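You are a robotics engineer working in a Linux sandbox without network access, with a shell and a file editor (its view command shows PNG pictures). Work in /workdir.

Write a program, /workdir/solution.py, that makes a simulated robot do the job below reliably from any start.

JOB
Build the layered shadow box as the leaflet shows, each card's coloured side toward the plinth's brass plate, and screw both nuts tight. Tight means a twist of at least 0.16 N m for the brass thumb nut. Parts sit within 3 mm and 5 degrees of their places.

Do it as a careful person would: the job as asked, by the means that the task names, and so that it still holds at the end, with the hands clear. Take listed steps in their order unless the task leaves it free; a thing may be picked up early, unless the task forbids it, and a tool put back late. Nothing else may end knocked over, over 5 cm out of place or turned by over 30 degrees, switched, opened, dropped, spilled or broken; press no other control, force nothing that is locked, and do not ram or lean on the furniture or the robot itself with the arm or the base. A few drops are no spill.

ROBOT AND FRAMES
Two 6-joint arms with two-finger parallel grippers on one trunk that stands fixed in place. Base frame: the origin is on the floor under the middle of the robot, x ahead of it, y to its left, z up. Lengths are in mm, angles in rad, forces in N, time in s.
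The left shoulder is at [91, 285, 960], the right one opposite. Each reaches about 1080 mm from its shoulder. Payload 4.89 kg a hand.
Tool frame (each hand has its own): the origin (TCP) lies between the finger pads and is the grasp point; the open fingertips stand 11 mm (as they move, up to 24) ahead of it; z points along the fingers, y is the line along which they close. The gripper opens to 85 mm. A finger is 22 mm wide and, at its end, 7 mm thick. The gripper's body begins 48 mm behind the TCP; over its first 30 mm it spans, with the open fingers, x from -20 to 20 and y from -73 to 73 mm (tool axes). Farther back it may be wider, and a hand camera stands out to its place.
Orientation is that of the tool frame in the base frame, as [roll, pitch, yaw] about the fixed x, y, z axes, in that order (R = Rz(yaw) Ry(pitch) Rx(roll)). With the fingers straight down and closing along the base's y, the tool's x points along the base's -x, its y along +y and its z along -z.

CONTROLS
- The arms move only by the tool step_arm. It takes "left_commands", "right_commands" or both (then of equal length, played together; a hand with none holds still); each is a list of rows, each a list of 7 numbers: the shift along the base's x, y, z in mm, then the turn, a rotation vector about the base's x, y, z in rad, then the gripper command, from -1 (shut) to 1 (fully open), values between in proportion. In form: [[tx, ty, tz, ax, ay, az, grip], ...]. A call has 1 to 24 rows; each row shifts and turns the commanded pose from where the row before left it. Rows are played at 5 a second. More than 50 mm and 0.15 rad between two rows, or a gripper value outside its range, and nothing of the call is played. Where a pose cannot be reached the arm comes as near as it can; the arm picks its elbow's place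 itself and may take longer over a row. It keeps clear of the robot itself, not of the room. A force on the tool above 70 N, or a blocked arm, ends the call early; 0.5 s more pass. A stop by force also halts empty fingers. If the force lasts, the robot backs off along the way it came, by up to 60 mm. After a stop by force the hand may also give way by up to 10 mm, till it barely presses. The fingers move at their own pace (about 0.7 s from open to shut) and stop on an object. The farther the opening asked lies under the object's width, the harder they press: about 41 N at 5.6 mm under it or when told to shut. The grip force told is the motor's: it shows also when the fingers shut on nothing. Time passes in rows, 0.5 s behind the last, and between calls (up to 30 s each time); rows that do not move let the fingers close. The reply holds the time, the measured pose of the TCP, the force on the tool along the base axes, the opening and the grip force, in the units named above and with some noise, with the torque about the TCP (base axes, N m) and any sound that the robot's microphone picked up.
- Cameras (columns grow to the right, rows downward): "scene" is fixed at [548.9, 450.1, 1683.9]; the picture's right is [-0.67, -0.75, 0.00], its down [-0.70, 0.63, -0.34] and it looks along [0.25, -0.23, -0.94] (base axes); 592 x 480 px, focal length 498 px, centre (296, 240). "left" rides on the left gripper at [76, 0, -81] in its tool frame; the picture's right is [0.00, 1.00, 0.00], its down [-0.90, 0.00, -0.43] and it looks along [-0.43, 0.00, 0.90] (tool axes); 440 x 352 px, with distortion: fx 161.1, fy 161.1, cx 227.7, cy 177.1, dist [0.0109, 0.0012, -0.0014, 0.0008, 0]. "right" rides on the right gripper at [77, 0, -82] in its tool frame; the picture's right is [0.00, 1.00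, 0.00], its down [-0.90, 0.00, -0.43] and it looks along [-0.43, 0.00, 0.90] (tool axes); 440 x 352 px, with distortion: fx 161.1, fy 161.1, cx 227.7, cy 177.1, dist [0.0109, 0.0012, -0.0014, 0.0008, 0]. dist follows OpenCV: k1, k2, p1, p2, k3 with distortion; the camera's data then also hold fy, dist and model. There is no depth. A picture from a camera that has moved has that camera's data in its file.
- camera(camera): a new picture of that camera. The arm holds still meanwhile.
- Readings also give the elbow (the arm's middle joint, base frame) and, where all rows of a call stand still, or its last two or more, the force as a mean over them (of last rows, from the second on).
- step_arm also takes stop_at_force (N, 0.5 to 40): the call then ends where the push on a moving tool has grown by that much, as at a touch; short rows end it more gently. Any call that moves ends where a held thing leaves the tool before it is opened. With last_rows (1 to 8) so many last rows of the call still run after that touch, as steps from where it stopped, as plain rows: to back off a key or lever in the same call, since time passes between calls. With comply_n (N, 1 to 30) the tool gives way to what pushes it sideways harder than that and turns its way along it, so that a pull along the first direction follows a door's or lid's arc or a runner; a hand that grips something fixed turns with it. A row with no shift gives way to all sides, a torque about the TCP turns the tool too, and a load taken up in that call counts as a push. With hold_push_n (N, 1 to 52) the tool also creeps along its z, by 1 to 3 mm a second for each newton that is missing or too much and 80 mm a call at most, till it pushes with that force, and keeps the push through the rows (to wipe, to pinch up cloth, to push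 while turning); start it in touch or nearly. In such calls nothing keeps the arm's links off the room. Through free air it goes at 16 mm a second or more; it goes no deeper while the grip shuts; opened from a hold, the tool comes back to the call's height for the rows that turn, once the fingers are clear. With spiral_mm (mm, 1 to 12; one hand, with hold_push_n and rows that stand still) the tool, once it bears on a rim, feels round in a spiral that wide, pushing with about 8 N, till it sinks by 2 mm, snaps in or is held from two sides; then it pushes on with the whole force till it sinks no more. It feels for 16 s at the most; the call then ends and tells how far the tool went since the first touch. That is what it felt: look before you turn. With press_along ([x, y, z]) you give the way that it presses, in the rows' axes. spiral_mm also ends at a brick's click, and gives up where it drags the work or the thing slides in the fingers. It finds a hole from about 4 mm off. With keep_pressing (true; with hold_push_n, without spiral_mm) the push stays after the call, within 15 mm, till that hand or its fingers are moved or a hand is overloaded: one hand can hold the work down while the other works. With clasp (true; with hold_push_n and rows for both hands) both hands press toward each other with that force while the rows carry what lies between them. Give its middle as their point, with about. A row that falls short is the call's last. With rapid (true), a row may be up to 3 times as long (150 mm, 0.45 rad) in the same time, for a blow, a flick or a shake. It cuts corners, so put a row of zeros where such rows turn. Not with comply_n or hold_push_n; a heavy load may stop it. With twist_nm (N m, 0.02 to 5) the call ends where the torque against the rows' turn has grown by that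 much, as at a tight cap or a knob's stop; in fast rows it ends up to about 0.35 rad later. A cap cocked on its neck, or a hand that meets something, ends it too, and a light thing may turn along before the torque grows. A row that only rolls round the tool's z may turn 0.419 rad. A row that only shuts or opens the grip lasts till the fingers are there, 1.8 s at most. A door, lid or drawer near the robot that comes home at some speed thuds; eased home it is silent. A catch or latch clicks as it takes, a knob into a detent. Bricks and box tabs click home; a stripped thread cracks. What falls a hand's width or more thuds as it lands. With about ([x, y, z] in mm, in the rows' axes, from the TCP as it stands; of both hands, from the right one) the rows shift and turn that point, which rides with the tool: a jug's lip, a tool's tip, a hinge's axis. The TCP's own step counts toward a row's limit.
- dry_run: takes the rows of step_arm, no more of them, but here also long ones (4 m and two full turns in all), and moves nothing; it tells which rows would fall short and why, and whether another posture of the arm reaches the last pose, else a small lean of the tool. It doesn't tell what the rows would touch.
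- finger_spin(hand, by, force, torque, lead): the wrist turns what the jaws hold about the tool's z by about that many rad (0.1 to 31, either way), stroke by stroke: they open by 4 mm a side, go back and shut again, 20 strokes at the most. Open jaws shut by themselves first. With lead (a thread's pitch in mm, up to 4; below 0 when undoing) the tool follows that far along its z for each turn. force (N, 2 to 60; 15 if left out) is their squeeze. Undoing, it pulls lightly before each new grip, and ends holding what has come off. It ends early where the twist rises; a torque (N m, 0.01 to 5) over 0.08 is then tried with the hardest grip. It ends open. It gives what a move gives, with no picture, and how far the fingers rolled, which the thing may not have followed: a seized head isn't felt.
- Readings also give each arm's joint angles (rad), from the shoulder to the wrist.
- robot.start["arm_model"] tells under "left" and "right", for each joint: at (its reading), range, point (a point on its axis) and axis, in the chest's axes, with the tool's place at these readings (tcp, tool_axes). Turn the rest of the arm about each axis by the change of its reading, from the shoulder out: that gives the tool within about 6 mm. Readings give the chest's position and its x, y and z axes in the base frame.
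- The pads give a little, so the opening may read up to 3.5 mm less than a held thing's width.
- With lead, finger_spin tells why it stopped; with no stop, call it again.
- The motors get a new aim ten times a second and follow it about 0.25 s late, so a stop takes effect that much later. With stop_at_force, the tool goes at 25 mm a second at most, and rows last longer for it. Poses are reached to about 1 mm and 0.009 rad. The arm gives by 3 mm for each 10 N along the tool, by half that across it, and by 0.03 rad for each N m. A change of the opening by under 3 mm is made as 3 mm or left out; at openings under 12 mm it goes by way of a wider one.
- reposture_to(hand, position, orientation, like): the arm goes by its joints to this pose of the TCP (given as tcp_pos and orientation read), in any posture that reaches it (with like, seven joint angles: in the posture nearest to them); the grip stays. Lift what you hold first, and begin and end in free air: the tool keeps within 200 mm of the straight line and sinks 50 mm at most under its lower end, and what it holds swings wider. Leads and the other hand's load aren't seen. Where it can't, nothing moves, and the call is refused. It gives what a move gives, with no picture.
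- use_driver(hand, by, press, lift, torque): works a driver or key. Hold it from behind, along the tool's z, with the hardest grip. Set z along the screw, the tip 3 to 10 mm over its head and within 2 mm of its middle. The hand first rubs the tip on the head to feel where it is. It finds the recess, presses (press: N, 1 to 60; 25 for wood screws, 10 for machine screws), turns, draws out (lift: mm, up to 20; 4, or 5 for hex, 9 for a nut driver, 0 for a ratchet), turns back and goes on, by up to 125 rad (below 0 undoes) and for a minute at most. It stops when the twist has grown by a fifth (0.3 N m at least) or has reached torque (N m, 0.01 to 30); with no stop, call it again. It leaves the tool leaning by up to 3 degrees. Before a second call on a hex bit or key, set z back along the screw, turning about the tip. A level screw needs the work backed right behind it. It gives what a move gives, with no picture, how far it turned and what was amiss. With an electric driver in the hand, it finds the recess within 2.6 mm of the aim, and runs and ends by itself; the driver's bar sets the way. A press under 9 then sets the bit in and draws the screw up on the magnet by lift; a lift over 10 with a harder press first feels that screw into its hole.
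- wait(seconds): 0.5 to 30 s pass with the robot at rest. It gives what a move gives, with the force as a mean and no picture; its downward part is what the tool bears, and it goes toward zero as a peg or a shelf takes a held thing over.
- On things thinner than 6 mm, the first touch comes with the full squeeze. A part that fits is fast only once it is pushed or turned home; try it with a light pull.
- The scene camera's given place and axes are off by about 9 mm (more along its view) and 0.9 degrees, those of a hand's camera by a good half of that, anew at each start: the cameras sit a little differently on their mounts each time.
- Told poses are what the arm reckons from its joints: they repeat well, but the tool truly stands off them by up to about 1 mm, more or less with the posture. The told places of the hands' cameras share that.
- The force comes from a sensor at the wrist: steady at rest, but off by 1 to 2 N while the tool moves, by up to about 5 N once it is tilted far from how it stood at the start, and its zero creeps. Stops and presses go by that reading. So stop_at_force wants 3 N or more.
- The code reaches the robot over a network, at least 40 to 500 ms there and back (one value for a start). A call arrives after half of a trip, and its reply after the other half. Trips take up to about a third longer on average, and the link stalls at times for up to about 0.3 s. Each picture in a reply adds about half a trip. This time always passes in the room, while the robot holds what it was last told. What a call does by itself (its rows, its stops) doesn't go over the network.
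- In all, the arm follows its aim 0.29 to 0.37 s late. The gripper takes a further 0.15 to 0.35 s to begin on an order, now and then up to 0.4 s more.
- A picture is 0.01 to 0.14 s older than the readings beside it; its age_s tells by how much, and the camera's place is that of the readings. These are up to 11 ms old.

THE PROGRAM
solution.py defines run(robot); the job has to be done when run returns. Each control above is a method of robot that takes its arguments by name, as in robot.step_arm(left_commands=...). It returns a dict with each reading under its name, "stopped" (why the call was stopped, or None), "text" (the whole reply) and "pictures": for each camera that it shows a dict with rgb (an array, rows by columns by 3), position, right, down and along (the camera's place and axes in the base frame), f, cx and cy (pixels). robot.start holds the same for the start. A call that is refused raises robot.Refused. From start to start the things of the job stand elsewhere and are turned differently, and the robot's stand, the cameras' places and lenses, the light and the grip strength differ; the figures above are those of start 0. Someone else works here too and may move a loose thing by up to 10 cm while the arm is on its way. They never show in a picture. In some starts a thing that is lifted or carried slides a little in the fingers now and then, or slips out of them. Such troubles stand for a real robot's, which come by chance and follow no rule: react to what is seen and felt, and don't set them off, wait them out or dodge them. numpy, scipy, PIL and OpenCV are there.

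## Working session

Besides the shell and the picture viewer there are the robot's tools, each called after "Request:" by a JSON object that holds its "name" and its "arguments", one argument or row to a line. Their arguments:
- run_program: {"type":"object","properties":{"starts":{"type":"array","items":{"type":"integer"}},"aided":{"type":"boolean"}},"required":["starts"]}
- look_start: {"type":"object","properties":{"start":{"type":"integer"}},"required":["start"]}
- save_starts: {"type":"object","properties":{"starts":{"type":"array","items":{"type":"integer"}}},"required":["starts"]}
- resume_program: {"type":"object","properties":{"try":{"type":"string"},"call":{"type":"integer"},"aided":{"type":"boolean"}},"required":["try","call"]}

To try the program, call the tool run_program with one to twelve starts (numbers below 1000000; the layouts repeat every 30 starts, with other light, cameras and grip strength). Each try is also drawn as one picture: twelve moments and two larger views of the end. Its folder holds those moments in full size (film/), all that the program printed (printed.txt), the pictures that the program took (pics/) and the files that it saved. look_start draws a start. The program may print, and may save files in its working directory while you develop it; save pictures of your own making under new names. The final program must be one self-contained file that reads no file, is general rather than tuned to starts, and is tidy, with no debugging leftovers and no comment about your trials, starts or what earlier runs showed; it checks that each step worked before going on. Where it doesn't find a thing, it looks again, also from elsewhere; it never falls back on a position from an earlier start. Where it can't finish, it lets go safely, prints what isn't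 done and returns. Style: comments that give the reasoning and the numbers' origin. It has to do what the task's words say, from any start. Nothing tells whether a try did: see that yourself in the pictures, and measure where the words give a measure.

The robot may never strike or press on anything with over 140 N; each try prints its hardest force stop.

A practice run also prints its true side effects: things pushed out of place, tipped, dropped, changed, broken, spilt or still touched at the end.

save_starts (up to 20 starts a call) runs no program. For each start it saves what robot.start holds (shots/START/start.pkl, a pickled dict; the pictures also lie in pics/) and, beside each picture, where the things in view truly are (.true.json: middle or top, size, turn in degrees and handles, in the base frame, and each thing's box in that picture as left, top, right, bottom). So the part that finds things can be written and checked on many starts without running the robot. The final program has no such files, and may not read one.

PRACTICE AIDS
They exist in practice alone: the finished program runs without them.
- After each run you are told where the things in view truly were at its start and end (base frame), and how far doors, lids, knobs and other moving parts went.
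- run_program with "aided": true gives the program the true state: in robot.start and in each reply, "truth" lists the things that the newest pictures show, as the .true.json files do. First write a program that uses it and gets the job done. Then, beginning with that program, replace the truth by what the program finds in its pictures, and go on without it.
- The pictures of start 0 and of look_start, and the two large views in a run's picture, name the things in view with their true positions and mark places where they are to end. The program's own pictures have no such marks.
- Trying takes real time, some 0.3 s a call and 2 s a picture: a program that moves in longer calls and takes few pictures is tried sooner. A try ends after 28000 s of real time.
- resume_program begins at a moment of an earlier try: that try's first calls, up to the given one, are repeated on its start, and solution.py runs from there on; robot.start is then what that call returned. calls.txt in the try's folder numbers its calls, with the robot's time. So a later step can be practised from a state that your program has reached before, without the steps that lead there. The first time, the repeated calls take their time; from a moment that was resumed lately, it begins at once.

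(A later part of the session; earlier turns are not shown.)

```bash
cd /workdir && cat src/c_job.py
```

```text
# ------------------------------------------------------------------------------- the scene


class World:
    """What is known of the things on the table, and the latest readings."""

    def __init__(self, robot):
        self.robot = robot
        self.readings = robot.start
        self.things = []
        self.built = {}             # parts on the plinth -> their poses in the plinth's frame
        self.left, self.right = Arm(self, "left"), Arm(self, "right")

    def all(self, kind):
        return [thing for thing in self.things if thing.kind == kind]

    def one(self, kind):
        return self.all(kind)[0]

    @property
    def room_wall(self):
        return self.one("table").place[1] + ROOM_WALL if self.all("table") else np.inf

    def family(self, thing):
        """The thing with all that is built on it."""
        return [thing, *self.built] if thing.kind == "plinth" else [thing]

    def put(self, thing, pose):
        """Note a thing's pose; what is built on the plinth goes with the plinth."""
        thing.pose = pose
        if thing.kind == "plinth":
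            for part, seat in self.built.items():
                part.pose = pose @ seat

    @contextlib.contextmanager
    def supposing(self, poses):
        """Plan for a while as if these things had these poses."""
        real = {thing: thing.pose for thing in self.things}
        for thing, pose in poses.items():
            self.put(thing, pose)
        try:
            yield
        finally:
            for thing, pose in real.items():
                thing.pose = pose

    def obstacles(self, arm, *without):
        other = (self.right if arm is self.left else self.left).boxes()
        return Boxes.join([Boxes(other.frames[0], other.half + 15)]
                          + [thing.boxes for thing in self.things if thing not in without])


# ------------------------------------------------------------------------------- grasps

OPEN = {"wall": 38.0, "card": 20.0, "roof": 30.0, "nut": 32.0}
LIFT = {"wall": 40.0, "card": 26.0, "roof": 30.0, "nut": 25.0}     # clears pin or holder


class Grasps:
    """One way, or an array of ways, to take a part.

    tool: the tool's pose in the part's frame as the part lies.
    hold: the part's pose in the tool's frame once the pads have squared it up.
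    """

    def __init__(self, part, tool, hold, penalty):
        self.part, self.tool, self.hold, self.penalty = part, tool, hold, penalty

    def __getitem__(self, index):
        return Grasps(self.part, self.tool[index], self.hold[index], self.penalty[index])

    @property
    def pose(self):
        return self.part.pose @ self.tool

    @property
    def out(self):
        """From the grasp to where the fingers are clear of the part."""
        if self.part.kind == "nut":
            return -30 * self.pose[..., :3, 2]
        return (36 if self.part.kind == "card" else 50) * (self.pose @ self.hold)[..., :3, 2]

    @property
    def lift(self):
        up = Z if self.part.kind == "nut" else unit(self.out)
        return LIFT[self.part.kind] * up


def top_grasps(part, deeper=0):
    """Grasps across the top of a wall, card or roof.

    The pads lie flat on both faces, so the tool may lean within the part's plane. That
    shortens the reach and keeps the forearm off the room's wall. A card also has 4 degrees
    of play in its holder, and tipping it toward the robot adds reach.
    """
    heading, height, depth, most, offsets, tips = {
        "card": (0, CARD_HEIGHT - 6, 15, 50, range(-45, 46, 15), (0, -3.5, 3.5)),
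        "wall": (90, WALL_HEIGHT - 10, 19, 30, (0,), (0,)),
        "roof": (0, CREST_TOP - 12, 11, 20, (0,), (0,))}[part.kind]
    side, lean, offset, tip = np.array(list(itertools.product(
        (0, 180), range(-most, most + 1, 10), offsets, tips)), float).T
    tool = (turn(Z, heading + side) @ shift(offset, 0, height) @ turn(Y, lean) @ DOWN
            @ shift(0, 0, depth + deeper - fingertip(GRIP_WIDTH[part.kind])))
    return Grasps(part, turn(X, tip) @ tool, inv(tool),
                  0.12 * abs(lean) + 0.1 * abs(offset) + abs(tip))


def nut_grasps(nut, heading, lean=0.0, tip=0.0, aside=0.0, depth=6.5):
    """Grasps across a nut's head.

    The tool leans from the nut's axis about the closing line, and the closing line is tipped
    out of the head's plane, which the squeeze makes good by tipping the nut. The head's
    middle lies `depth` inside the fingertips and `aside` of the pads' middle.
    """
    head = shift(0, 0, NUT_HEAD) @ turn(Z, heading)
    tool = turn(Y, lean) @ DOWN @ shift(-aside, 0, depth - fingertip(GRIP_WIDTH["nut"]))
    penalty = 0.05 * abs(lean) + 0.2 * abs(tip) + 0.2 * abs(aside) + 0.5 * abs(depth - 6.5)
    return Grasps(nut, head @ turn(X, tip) @ tool, inv(head @ tool), penalty + 0 * heading)


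# ------------------------------------------------------------------------------- the job

# How high over its seat a part first meets a rod or a groove, and where it waits to be looked
# at: high enough for a part that has slid by 10 mm in the fingers.
MOUTH = {"wall": ROD_TOP - PLINTH_TOP, "card": WALL_HEIGHT, "roof": 20.0, "nut": 12.0}
HOVER = {kind: height + (9 if kind == "nut" else 16) for kind, height in MOUTH.items()}


def wall_seat(end):
    return shift(end * WALL_X, 0, PLINTH_TOP) @ turn(Z, 90 + 90 * end)


def card_seat(layer):
    return shift(0, GROOVE_PITCH * (3 - layer), PLINTH_TOP)


def nut_seat(end):
    return shift(end * ROD_X, 0, PLINTH_TOP + WALL_HEIGHT + ROOF_THICKNESS)


ROOF_SEAT = shift(0, 0, PLINTH_TOP + WALL_HEIGHT)
TWIST = 0.22        # N m: the 0.16 asked for, with a reserve for the wrist sensor's error
PARK, REST = shift(480, -250, 1050) @ DOWN, shift(600, 300, 1080) @ DOWN    # right and left hand


def both(one, other):
    """Joint merit of two stages: a fault in either outweighs any ease."""
    faults = np.minimum(one, 0) + np.minimum(other, 0)
    return np.where(faults < 0, faults, one + other)


class Job:
    def __init__(self, robot):
        self.world = World(robot)
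        self.arm, self.helper = self.world.left, self.world.right
        self.sight = Sight(self.world)
        self.seats = {}             # parts -> their poses in the plinth's frame
        self.taken_from = {}        # parts -> where they last rested

    @property
    def plinth(self):
        return self.world.one("plinth")

    # -- choosing

    def rate(self, stages, part):
        """Merit of each of several ways to handle the part, given as arrays of tool poses to
        pass. It is below zero for a way that touches something or is out of reach, and the
        lower the worse, so that a search can climb out."""
        spare = np.min([self.arm.spare(poses) for poses in stages], axis=0)
        gap = np.full(len(spare), -30.0)
        fixed = self.world.obstacles(self.arm, part)
        near = np.flatnonzero(spare > -30)
        for k in range(0, len(near), 200):
            some = near[k:k + 200]
            gap[some] = np.min([self.arm.boxes(poses[some], OPEN[part.kind]).gap(fixed, 10.0)
                                for poses in stages], axis=0)
        fault = np.minimum(gap - 1.0, 0) + 0.5 * np.minimum(spare, 0)
        ease = 30 + 2 * np.minimum(gap, 3) + 0.5 * gap + 0.35 * np.minimum(spare, 25)
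        return np.where(fault < 0, fault, ease)

    def rate_taking(self, grasps):
        poses = grasps.pose
        merit = self.rate([poses, shift(grasps.out) @ poses, shift(grasps.lift) @ poses],
                          grasps.part)
        return np.where(merit > 0, merit - grasps.penalty, merit)

    def choose_top_grasp(self, part, seats):
        """The best (merit, grasp, seat) for moving a wall, card or roof to one of the seats."""
        grasps = top_grasps(part)
        taking = self.rate_taking(grasps)
        options = []
        for seat in seats:
            over = shift(HOVER[part.kind] * Z) @ self.plinth.pose @ seat @ inv(grasps.hold)
            merit = both(taking, self.rate([over], part))
            options.append((merit.max(), grasps[np.argmax(merit)], seat))
        return max(options, key=first)

    def choose_nut_grasp(self, nut, rests):
        """The best (merit, grasp, rest) for moving a nut to one of the resting poses.

        In a tight place the free grasps are few, so they are found by drawing grasps at
        random, again and again around the best so far.
        """
        low, high = np.array([(0, -170, -15, -6, 2), (360, 170, 15, 6, 7.5)], float)
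        dice = np.random.default_rng(0)
        numbers = dice.uniform(low, high, (3000, 5))
        for spread in (0.06, 0.04, 0.025, 0.015, 0.01, 0.0):
            grasps = nut_grasps(nut, *numbers.T)
            taking = self.rate_taking(grasps)
            grasps, numbers, taking = (a[np.argsort(-taking)[:150]] for a in (grasps, numbers, taking))
            setting = np.array([self.rate([shift(up * Z) @ rest @ inv(grasps.hold) for up in (1, 30)], nut)
                                for rest in rests])
            merit = both(taking, setting.max(0))
            best = np.argmax(merit)
            elite = numbers[np.argsort(-merit)[:25]]
            around = np.repeat(elite, 16, axis=0)
            around += spread * (high - low) * dice.normal(size=around.shape) * (1, 1, 3, 3, 3)
            around[:, 0] %= 360
            numbers = np.vstack([elite, np.clip(around, low, high)])
        return merit[best], grasps[best], rests[np.argmax(setting[:, best])]

    # -- taking and setting down

    def grip(self, grasp):
        """Look again from close by, and grip the part."""
        part, arm = grasp.part, self.arm
        arm.travel(shift(grasp.out) @ grasp.pose, OPEN[part.kind])
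        if not self.sight.confirm(part):
            raise Trouble(f"the {part.name} is not where it was")
        arm.settle(shift(grasp.out) @ grasp.pose, fingertip(GRIP_WIDTH[part.kind]) * Z)
        if arm.feel(-grasp.out, 6):
            raise Trouble(f"the fingers met something on their way to the {part.name}")
        arm.grip(0.0)
        if abs(arm.opening - GRIP_WIDTH[part.kind]) > 2:
            raise Trouble(f"the fingers closed to {arm.opening:.1f} mm on the {part.name}")
        self.taken_from[part] = part.pose
        arm.load, arm.hold, arm.first_hold = part, grasp.hold, grasp.hold

    def take(self, grasp):
        self.grip(grasp)
        self.arm.follow([shift(grasp.lift) @ self.arm.pose], step=10.0)

    def hover(self, seat):
        """Bring the load over its seat, and correct by what the cameras show of both."""
        arm = self.arm

        def goal():
            return shift(HOVER[arm.load.kind] * Z) @ self.plinth.pose @ seat @ inv(arm.hold)

        for _ in range(4):
            arm.travel(goal())
            self.sight.check_load()
            way, spin = between(arm.pose, goal())
            if norm(way) < 3 and norm(spin) < 1.5:
                arm.settle(goal(), arm.hold[:3, 3])
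                return
        raise Trouble(f"the {arm.load.name} does not come to rest over its place")

    def above_seat(self, seat):
        return self.arm.load.place[2] - (self.plinth.pose @ seat)[2, 3]

    def lower(self, seat, height, force, speed=25.0):
        """Lower the load to this height over its seat; returns whether it got there."""
        self.arm.feel((height - self.above_seat(seat)) * Z, force, speed)
        return self.above_seat(seat) < height + 1.5

    def feel_for_rod(self, spiral):
        """Press lightly and circle until the load's hole finds the rod."""
        self.arm.play(self.arm.rows() * 3, hold_push_n=6, spiral_mm=spiral,
                      press_along=[0, 0, -1])

    def back_off(self, distance=35.0):
        """Draw the hand away: straight up, or by the way that leaves more room."""
        arm, pose = self.arm, self.arm.pose
        behind, home = -pose[:3, 2], unit((Posture(1, pose[None]).shoulder - pose[:3, 3]) * (1, 1, 0))
        ways = distance * unit(np.array([Z] if arm.load else [Z, Z + behind, behind, Z + 0.4 * home]))
        fixed = self.world.obstacles(arm, arm.load)
        merit = []
        for way in ways:
            poses = sweep(pose, shift(way) @ pose, 5.0)[1:]
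            room = np.minimum(arm.boxes(poses).gap(fixed, 3.0), arm.spare(poses) + 3)
            merit.append(room.mean() - 0.1 * len(merit))
        arm.follow([shift(ways[np.argmax(merit)]) @ pose], step=15.0)

    def let_go(self, seat, opening):
        """Let the load drop the last bit, and see or else feel that it has gone home."""
        part = self.arm.load
        self.arm.release(opening)
        self.world.built[part] = seat
        part.pose = self.plinth.pose @ seat
        self.back_off()
        # Close to the camera, things look up to 2 mm higher than they are.
        if self.sight.height_over_seat(part) < 3:
            return
        height = self.press_home(part)
        if abs(height) > 2.5:
            del self.world.built[part]
            part.pose = shift(max(height, 0) * Z) @ part.pose
            raise Trouble(f"the {part.name} does not sit in its place")

    def press_home(self, part):
        """Push the part down with the shut fingertips; returns how high they felt it stand.
        A wall is pushed beside its rod. No part is let go more than 20 mm over its seat."""
        arm, grasps = self.arm, top_grasps(part)
        top = carry(part.pose, {"wall": (-3, 22, WALL_HEIGHT), "card": (0, 0, CARD_HEIGHT),
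                                "roof": (0, 0, CREST_TOP)}[part.kind])
        poses = np.array([frame(top, pose[:3, 2], pose[:3, 0]) for pose in grasps.pose])
        corners = shift(11 * np.sign(poses[:, 2, 0].round(1)), 0, -fingertip(0))    # the lower one touches
        poses = poses @ corners
        best = np.argmax(self.rate([shift(up * Z) @ poses for up in (8, 28)], part) - 3 * grasps.penalty)
        arm.travel(shift(28 * Z) @ poses[best], 0.0)
        arm.feel(-34 * Z, 7, speed=8.0)
        height = (arm.pose @ inv(corners[best]))[2, 3] - top[2]
        self.back_off()
        return height

    def attempt(self, step, part):
        """Do a step with a part until it works; after a mishap get clear and find the part again."""
        for _ in range(6):
            try:
                return step(part)
            except Trouble as trouble:
                print(f"Trying again, because {trouble}.")
                self.recover(part, isinstance(trouble, Slipped))
        raise GiveUp(f"six attempts with the {part.name} have failed")

    def recover(self, part, slipped):
        arm, world = self.arm, self.world
        if arm.load:
            self.back_off(15.0)
            return
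        if not slipped:
            arm.grip(max(arm.opening, OPEN[part.kind]))
        guesses = [part.pose]
        if slipped:
            # It has fallen straight down, or back into the holder that it had hardly left.
            below = shift((world.one("board").place[2] - part.place[2]) * Z) @ part.pose
            home = self.taken_from[part]
            guesses = [home if norm(below[:3, 3] - home[:3, 3]) < 15 else below]
            part.pose = guesses[0]
        self.back_off()
        self.sight.find_again(*([self.plinth] if part in world.built else [part, *guesses]))

    # -- the walls

    def fit_wall(self, wall):
        seat = self.seats[wall]
        if self.arm.load is None:
            self.take(self.planned(wall, [seat])[0])
        self.hover(seat)
        for _ in range(4):
            # A wall that stops lower than this has slid in the fingers or met its dowels.
            if self.lower(seat, 1.0, 8) or self.above_seat(seat) < 20:
                break
            self.feel_for_rod(4)
        else:
            raise Trouble("the wall does not slide down its rod")
        # Left alone, a wall that stands on the rims of its dowel holes drops home.
        self.let_go(seat, OPEN["wall"])

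    def planned(self, part, seats):
        merit, grasp, seat = self.choose_top_grasp(part, seats)
        if merit < 0:
            raise GiveUp(f"the {part.name} cannot be reached")
        return grasp, seat

    # -- the plinth

    def within_reach(self, pose, reserve):
        """Whether all that is left can be fitted to a plinth in this pose, with this reserve."""
        parts = [part for part in self.seats if part not in self.world.built and part.kind != "nut"
                 and self.rate_taking(top_grasps(part)).max() > 0]
        with self.world.supposing({self.plinth: shift(reserve * X) @ pose}):
            return all(self.choose_top_grasp(part, [self.seats[part]])[0] > 0 for part in parts)

    def better_plinth_pose(self):
        """Where the plinth should stand, or None if it stands well enough.

        It has to face roughly toward or away from the robot, for the right hand to see the
        cards go in, and the grooves at its back must be within reach.
        """
        board = self.world.one("board").pose
        now = inv(board) @ self.plinth.pose
        askew = (yaw_of(now) + 90 + 180) % 360 - 180
        if min(abs(askew), 180 - abs(askew)) < 25 and self.within_reach(self.plinth.pose, 3):
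            return None
        for x in np.arange(min(now[0, 3], 80), -40, -5):
            pose = board @ shift(x, 0, 0) @ turn(Z, -90 if abs(askew) < 120 else 90)
            if self.within_reach(pose, 14):     # a dragged plinth lags and springs back by up to 10 mm
                return pose
        raise GiveUp("there is no place for the plinth within reach")

    def plinth_way(self, goal):
        """Plinth poses to the goal: slide to where there is most room, turn, slide on."""
        start, world = self.plinth.pose, self.world
        fixed = Boxes.join([thing.boxes for thing in world.things if thing not in world.built
                            and thing.kind in ("holder", "pin", "card", "wall", "leaflet")])
        ways = []
        for x, y in itertools.product(range(-36, 25, 6), (-6, 0, 6)):
            arrive, leave = start.copy(), shift(x, y, 0) @ goal
            arrive[:3, 3] = leave[:3, 3]
            stops = [start, arrive, leave, goal] if norm(between(start, goal)[1]) > 10 else [start, goal]
            way = np.concatenate([sweep(a, b, 25.0)[1:] for a, b in zip(stops, stops[1:])])
            boxes = SOLIDS["plinth"].at(way)
            # Nudging the loose roof does no harm, as it is looked for again before it is taken.
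            room = boxes.gap(fixed, 6.0).min() + 0.3 * boxes.gap(world.one("roof").boxes, 4.0).min()
            ways.append((room - 0.01 * np.hypot(x, y), way))
        return max(ways, key=first)[1]

    def drag_plinth(self, wall):
        """Slide the plinth to a better place; the wall on its rod and pegs is the handle."""
        arm = self.arm
        for _ in range(4):
            goal = self.better_plinth_pose()
            if goal is None:
                return
            way = self.plinth_way(goal) @ self.world.built[wall]
            grasps = top_grasps(wall, deeper=15)
            reach = np.min([arm.spare(pose @ grasps.tool) for pose in way], axis=0)
            merit = both(self.rate_taking(grasps), np.minimum(reach, 25))
            if merit.max() < 0:
                break
            self.grip(grasps[np.argmax(merit)])
            poses = [arm.pose, *(way @ inv(arm.hold))]
            rows = [row for a, b in zip(poses, poses[1:]) for row in arm.rows(*between(a, b), 6.0, 3.0)]
            arm.play(rows + arm.rows() * 2, stop_at_force=30)
            dragged = arm.pose @ arm.hold @ inv(self.world.built[wall])
            self.world.put(self.plinth, shift(*dragged[:2, 3], goal[2, 3]) @ turn(Z, yaw_of(dragged)))
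            arm.release(OPEN["wall"])
            self.back_off(60.0)
            self.sight.find_again(self.plinth)
        if self.better_plinth_pose() is not None:
            raise GiveUp("the plinth cannot be brought within reach")

    # -- the cards

    def fit_card(self, card):
        seat, arm = self.seats[card], self.arm
        if arm.load is None:
            self.take(self.planned(card, [seat])[0])
        self.hover(seat)
        # The fingers do not fit between two cards, so they stop 3 mm over the walls' tops
        # and the card slides the last bit down its grooves.
        tips = carry(arm.pose, [(x, 0, fingertip(0)) for x in (-11, 11)])
        room = tips[:, 2].min() - (self.plinth.pose @ ROOF_SEAT)[2, 3] - 3
        if not self.lower(seat, self.above_seat(seat) - room, 6):
            arm.follow([shift((HOVER["card"] - self.above_seat(seat)) * Z) @ arm.pose], step=10.0)
            raise Trouble(f"the {card.name} does not go into its grooves")
        self.let_go(seat, 14.0)

    # -- the roof

    def fit_roof(self, roof):
        if self.arm.load is None:
            grasp, self.seats[roof] = self.planned(roof, [ROOF_SEAT, ROOF_SEAT @ turn(Z, 180)])
            self.take(grasp)
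        seat = self.seats[roof]
        self.hover(seat)
        for _ in range(3):
            # Slowly, and not quite down: landing flat on both walls gives a hard knock.
            if self.lower(seat, 3.0, 5, speed=6.0) or self.above_seat(seat) < 13:
                break
            self.feel_for_rod(3)
        else:
            raise Trouble("the roof does not slide down the rods")
        self.let_go(seat, OPEN["roof"])

    # -- the nuts

    def spin_grasp(self, nut):
        """The best grasp along the nut's axis, as turning it needs, or None."""
        grasps = nut_grasps(nut, np.arange(0.0, 360, 10))
        merit = self.rate_taking(grasps) - Posture(1, grasps.pose).roll / 90
        return grasps[np.argmax(merit)] if tilt_of(nut.pose) < 8 and merit.max() > 35 else None

    def free_spot(self, nut):
        """An open place on the board from which the nut is easy to take."""
        board = self.world.one("board")
        grid = np.array([(x, y) for x in range(-140, 1, 20) for y in range(-220, 221, 20)])
        spots = np.array([board.pose @ shift(x, y, 0) for x, y in grid])
        fixed = self.world.obstacles(self.arm, nut, board, self.world.one("table"))
        room = Boxes.of((-12, 12, -12, 12, 0, 120)).at(spots).gap(fixed, 70.0)
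        reach = self.arm.spare(shift(30 * Z) @ spots @ DOWN)
        merit = room + 2 * np.minimum(room, 35) + np.minimum(reach, 40) - 0.1 * norm(grid - (-110, 0), axis=1)
        return spots[np.argmax(merit)]

    def plan_staging(self, nut):
        """The best (merit, grasp, rest) for moving a nut to the open, upright if possible.

        If the fingers can only get at its underside, it is first laid on its side with its
        top toward the robot, so that the next grasp can stand it up.
        """
        spot = self.free_spot(nut)
        plan = self.choose_nut_grasp(nut, spot @ turn(Z, np.arange(0, 360, 60)))
        if plan[0] < 0 and tilt_of(nut.pose) > 60:
            rolled = turn(Y, -90) @ turn(Z, np.arange(0, 360, 20)) @ shift(-NUT_HEAD * Z)
            plan = self.choose_nut_grasp(nut, spot @ shift(12 * Z) @ rolled)
        return plan

    def stage_nut(self, nut):
        """Move a nut that lies askew or in a tight place to the open."""
        merit, grasp, rest = self.plan_staging(nut)
        if merit < 0:
            raise GiveUp("a nut lies where the fingers cannot get at it")
        self.take(grasp)
        self.arm.travel(shift(25 * Z) @ rest @ inv(grasp.hold))
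        self.arm.feel(-24 * Z, 4, speed=15.0)
        self.arm.release(OPEN["nut"] + 4)
        nut.pose = rest
        self.back_off()
        self.sight.find_again(nut)

    def rescue_nuts(self):
        """Fetch the nuts that can be taken now but that the finished box would shut in."""
        finished = {part: self.plinth.pose @ seat for part, seat in self.seats.items() if part.kind != "nut"}
        for nut in self.world.all("nut"):
            with self.world.supposing(finished):
                later = self.plan_staging(nut)[0]
            if later < 80 and self.plan_staging(nut)[0] > max(later + 4, 70):
                self.attempt(self.stage_nut, nut)

    def spin(self, direction, **options):
        """Turn the nut on its rod of pitch 1 until the robot tells why it stopped; returns
        that and the turns made. One call makes about three turns."""
        turns = 0.0
        for _ in range(4):
            reply = self.world.robot.finger_spin(hand="left", by=31 * direction, lead=direction, **options)
            turns += abs(reply["fingers rolled"]) / (2 * np.pi)
            stopped = self.arm.take(reply)
            if stopped:
                break
        return str(stopped), turns

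    def fit_nut(self, nut):
        arm, world = self.arm, self.world
        if arm.load is None:
            for _ in range(4):
                grasp = self.spin_grasp(nut)
                if grasp:
                    break
                self.stage_nut(nut)
            else:
                raise Trouble("the nut does not come to stand upright")
            self.take(grasp)
        # The nut is round, so the tool may come to the rod with any roll.
        seat = inv(self.plinth.pose) @ shift((self.plinth.pose @ self.seats[nut])[:3, 3])
        seat = seat @ inv(frame(np.zeros(3), Z, (inv(arm.hold) @ inv(DOWN))[:3, 0]))
        self.hover(seat)
        # The nut slips 6 mm onto the rod before it bites, and is down after six turns.
        for _ in range(3):
            self.lower(seat, 3.5, 3, speed=6.0)
            if self.above_seat(seat) < 8.5:
                break
            self.feel_for_rod(3)
        else:
            raise Trouble("the nut does not go onto its rod")
        arm.load = None
        stopped, turns = self.spin(1, force=15, torque=TWIST)
        tight = "torque asked for" in stopped
        if tight and turns < 4:
            self.spin(-1, force=30)
            arm.grip(0.0)
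            arm.load = nut
            raise Trouble("the nut jammed on its thread")
        arm.asked = OPEN["nut"]
        world.built[nut], nut.pose = seat, self.plinth.pose @ seat
        self.back_off()
        if not (self.sight.height_over_seat(nut) < 4 and tight):
            del world.built[nut]
            raise Trouble("the nut is not tight on the roof")

    # -- all of it

    def build(self):
        world = self.world
        self.helper.travel(PARK)
        self.sight.survey()
        shoulder = Posture(1, DOWN[None]).shoulder
        ends = sorted((1, -1), key=lambda e: norm((self.plinth.pose @ wall_seat(e))[:3, 3] - shoulder))
        walls = sorted(world.all("wall"), key=lambda wall: wall.place[0])
        cards = sorted(world.all("card"), key=lambda card: LAYERS.index(card.name))
        roof, nuts = world.one("roof"), world.all("nut")
        self.seats = {**{wall: wall_seat(end) for wall, end in zip(walls, ends)},
                      **{card: card_seat(layer) for layer, card in enumerate(cards)},
                      roof: ROOF_SEAT,
                      **{nut: nut_seat(end) for nut, end in zip(nuts, ends)}}
        self.rescue_nuts()
        self.attempt(self.fit_wall, walls[0])
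        self.attempt(self.drag_plinth, walls[0])
        self.attempt(self.fit_wall, walls[1])
        self.sight.calibrate_right()
        for card in cards:
            self.attempt(self.fit_card, card)
        self.helper.travel(PARK)
        self.rescue_nuts()
        self.attempt(self.fit_roof, roof)
        self.helper.travel(PARK)
        for nut in nuts:
            self.attempt(self.fit_nut, nut)

    def withdraw(self):
        """Set down what the hand still holds, and take both hands clear of the work."""
        arm = self.arm
        with contextlib.suppress(Trouble):
            if arm.load:
                arm.travel(shift(LIFT[arm.load.kind] * Z) @ self.taken_from[arm.load] @ inv(arm.hold))
        with contextlib.suppress(Trouble):
            if arm.load:
                arm.feel(-150 * Z, 4)
                arm.release(OPEN[arm.load.kind])
                self.back_off()
        for hand, pose in ((self.helper, PARK), (arm, REST)):
            with contextlib.suppress(Trouble):
                hand.travel(pose)


def run(robot):
    job = Job(robot)
    try:
        job.build()
    except (GiveUp, Trouble, robot.Refused) as reason:
        left = [part.name for part in job.seats if part not in job.world.built] or ["all parts"]
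        print(f"Stopped, because {reason}. Not fitted: {', '.join(left)}.")
    else:
        print("The shadow box is built and both nuts are tight.")
    job.withdraw()
```

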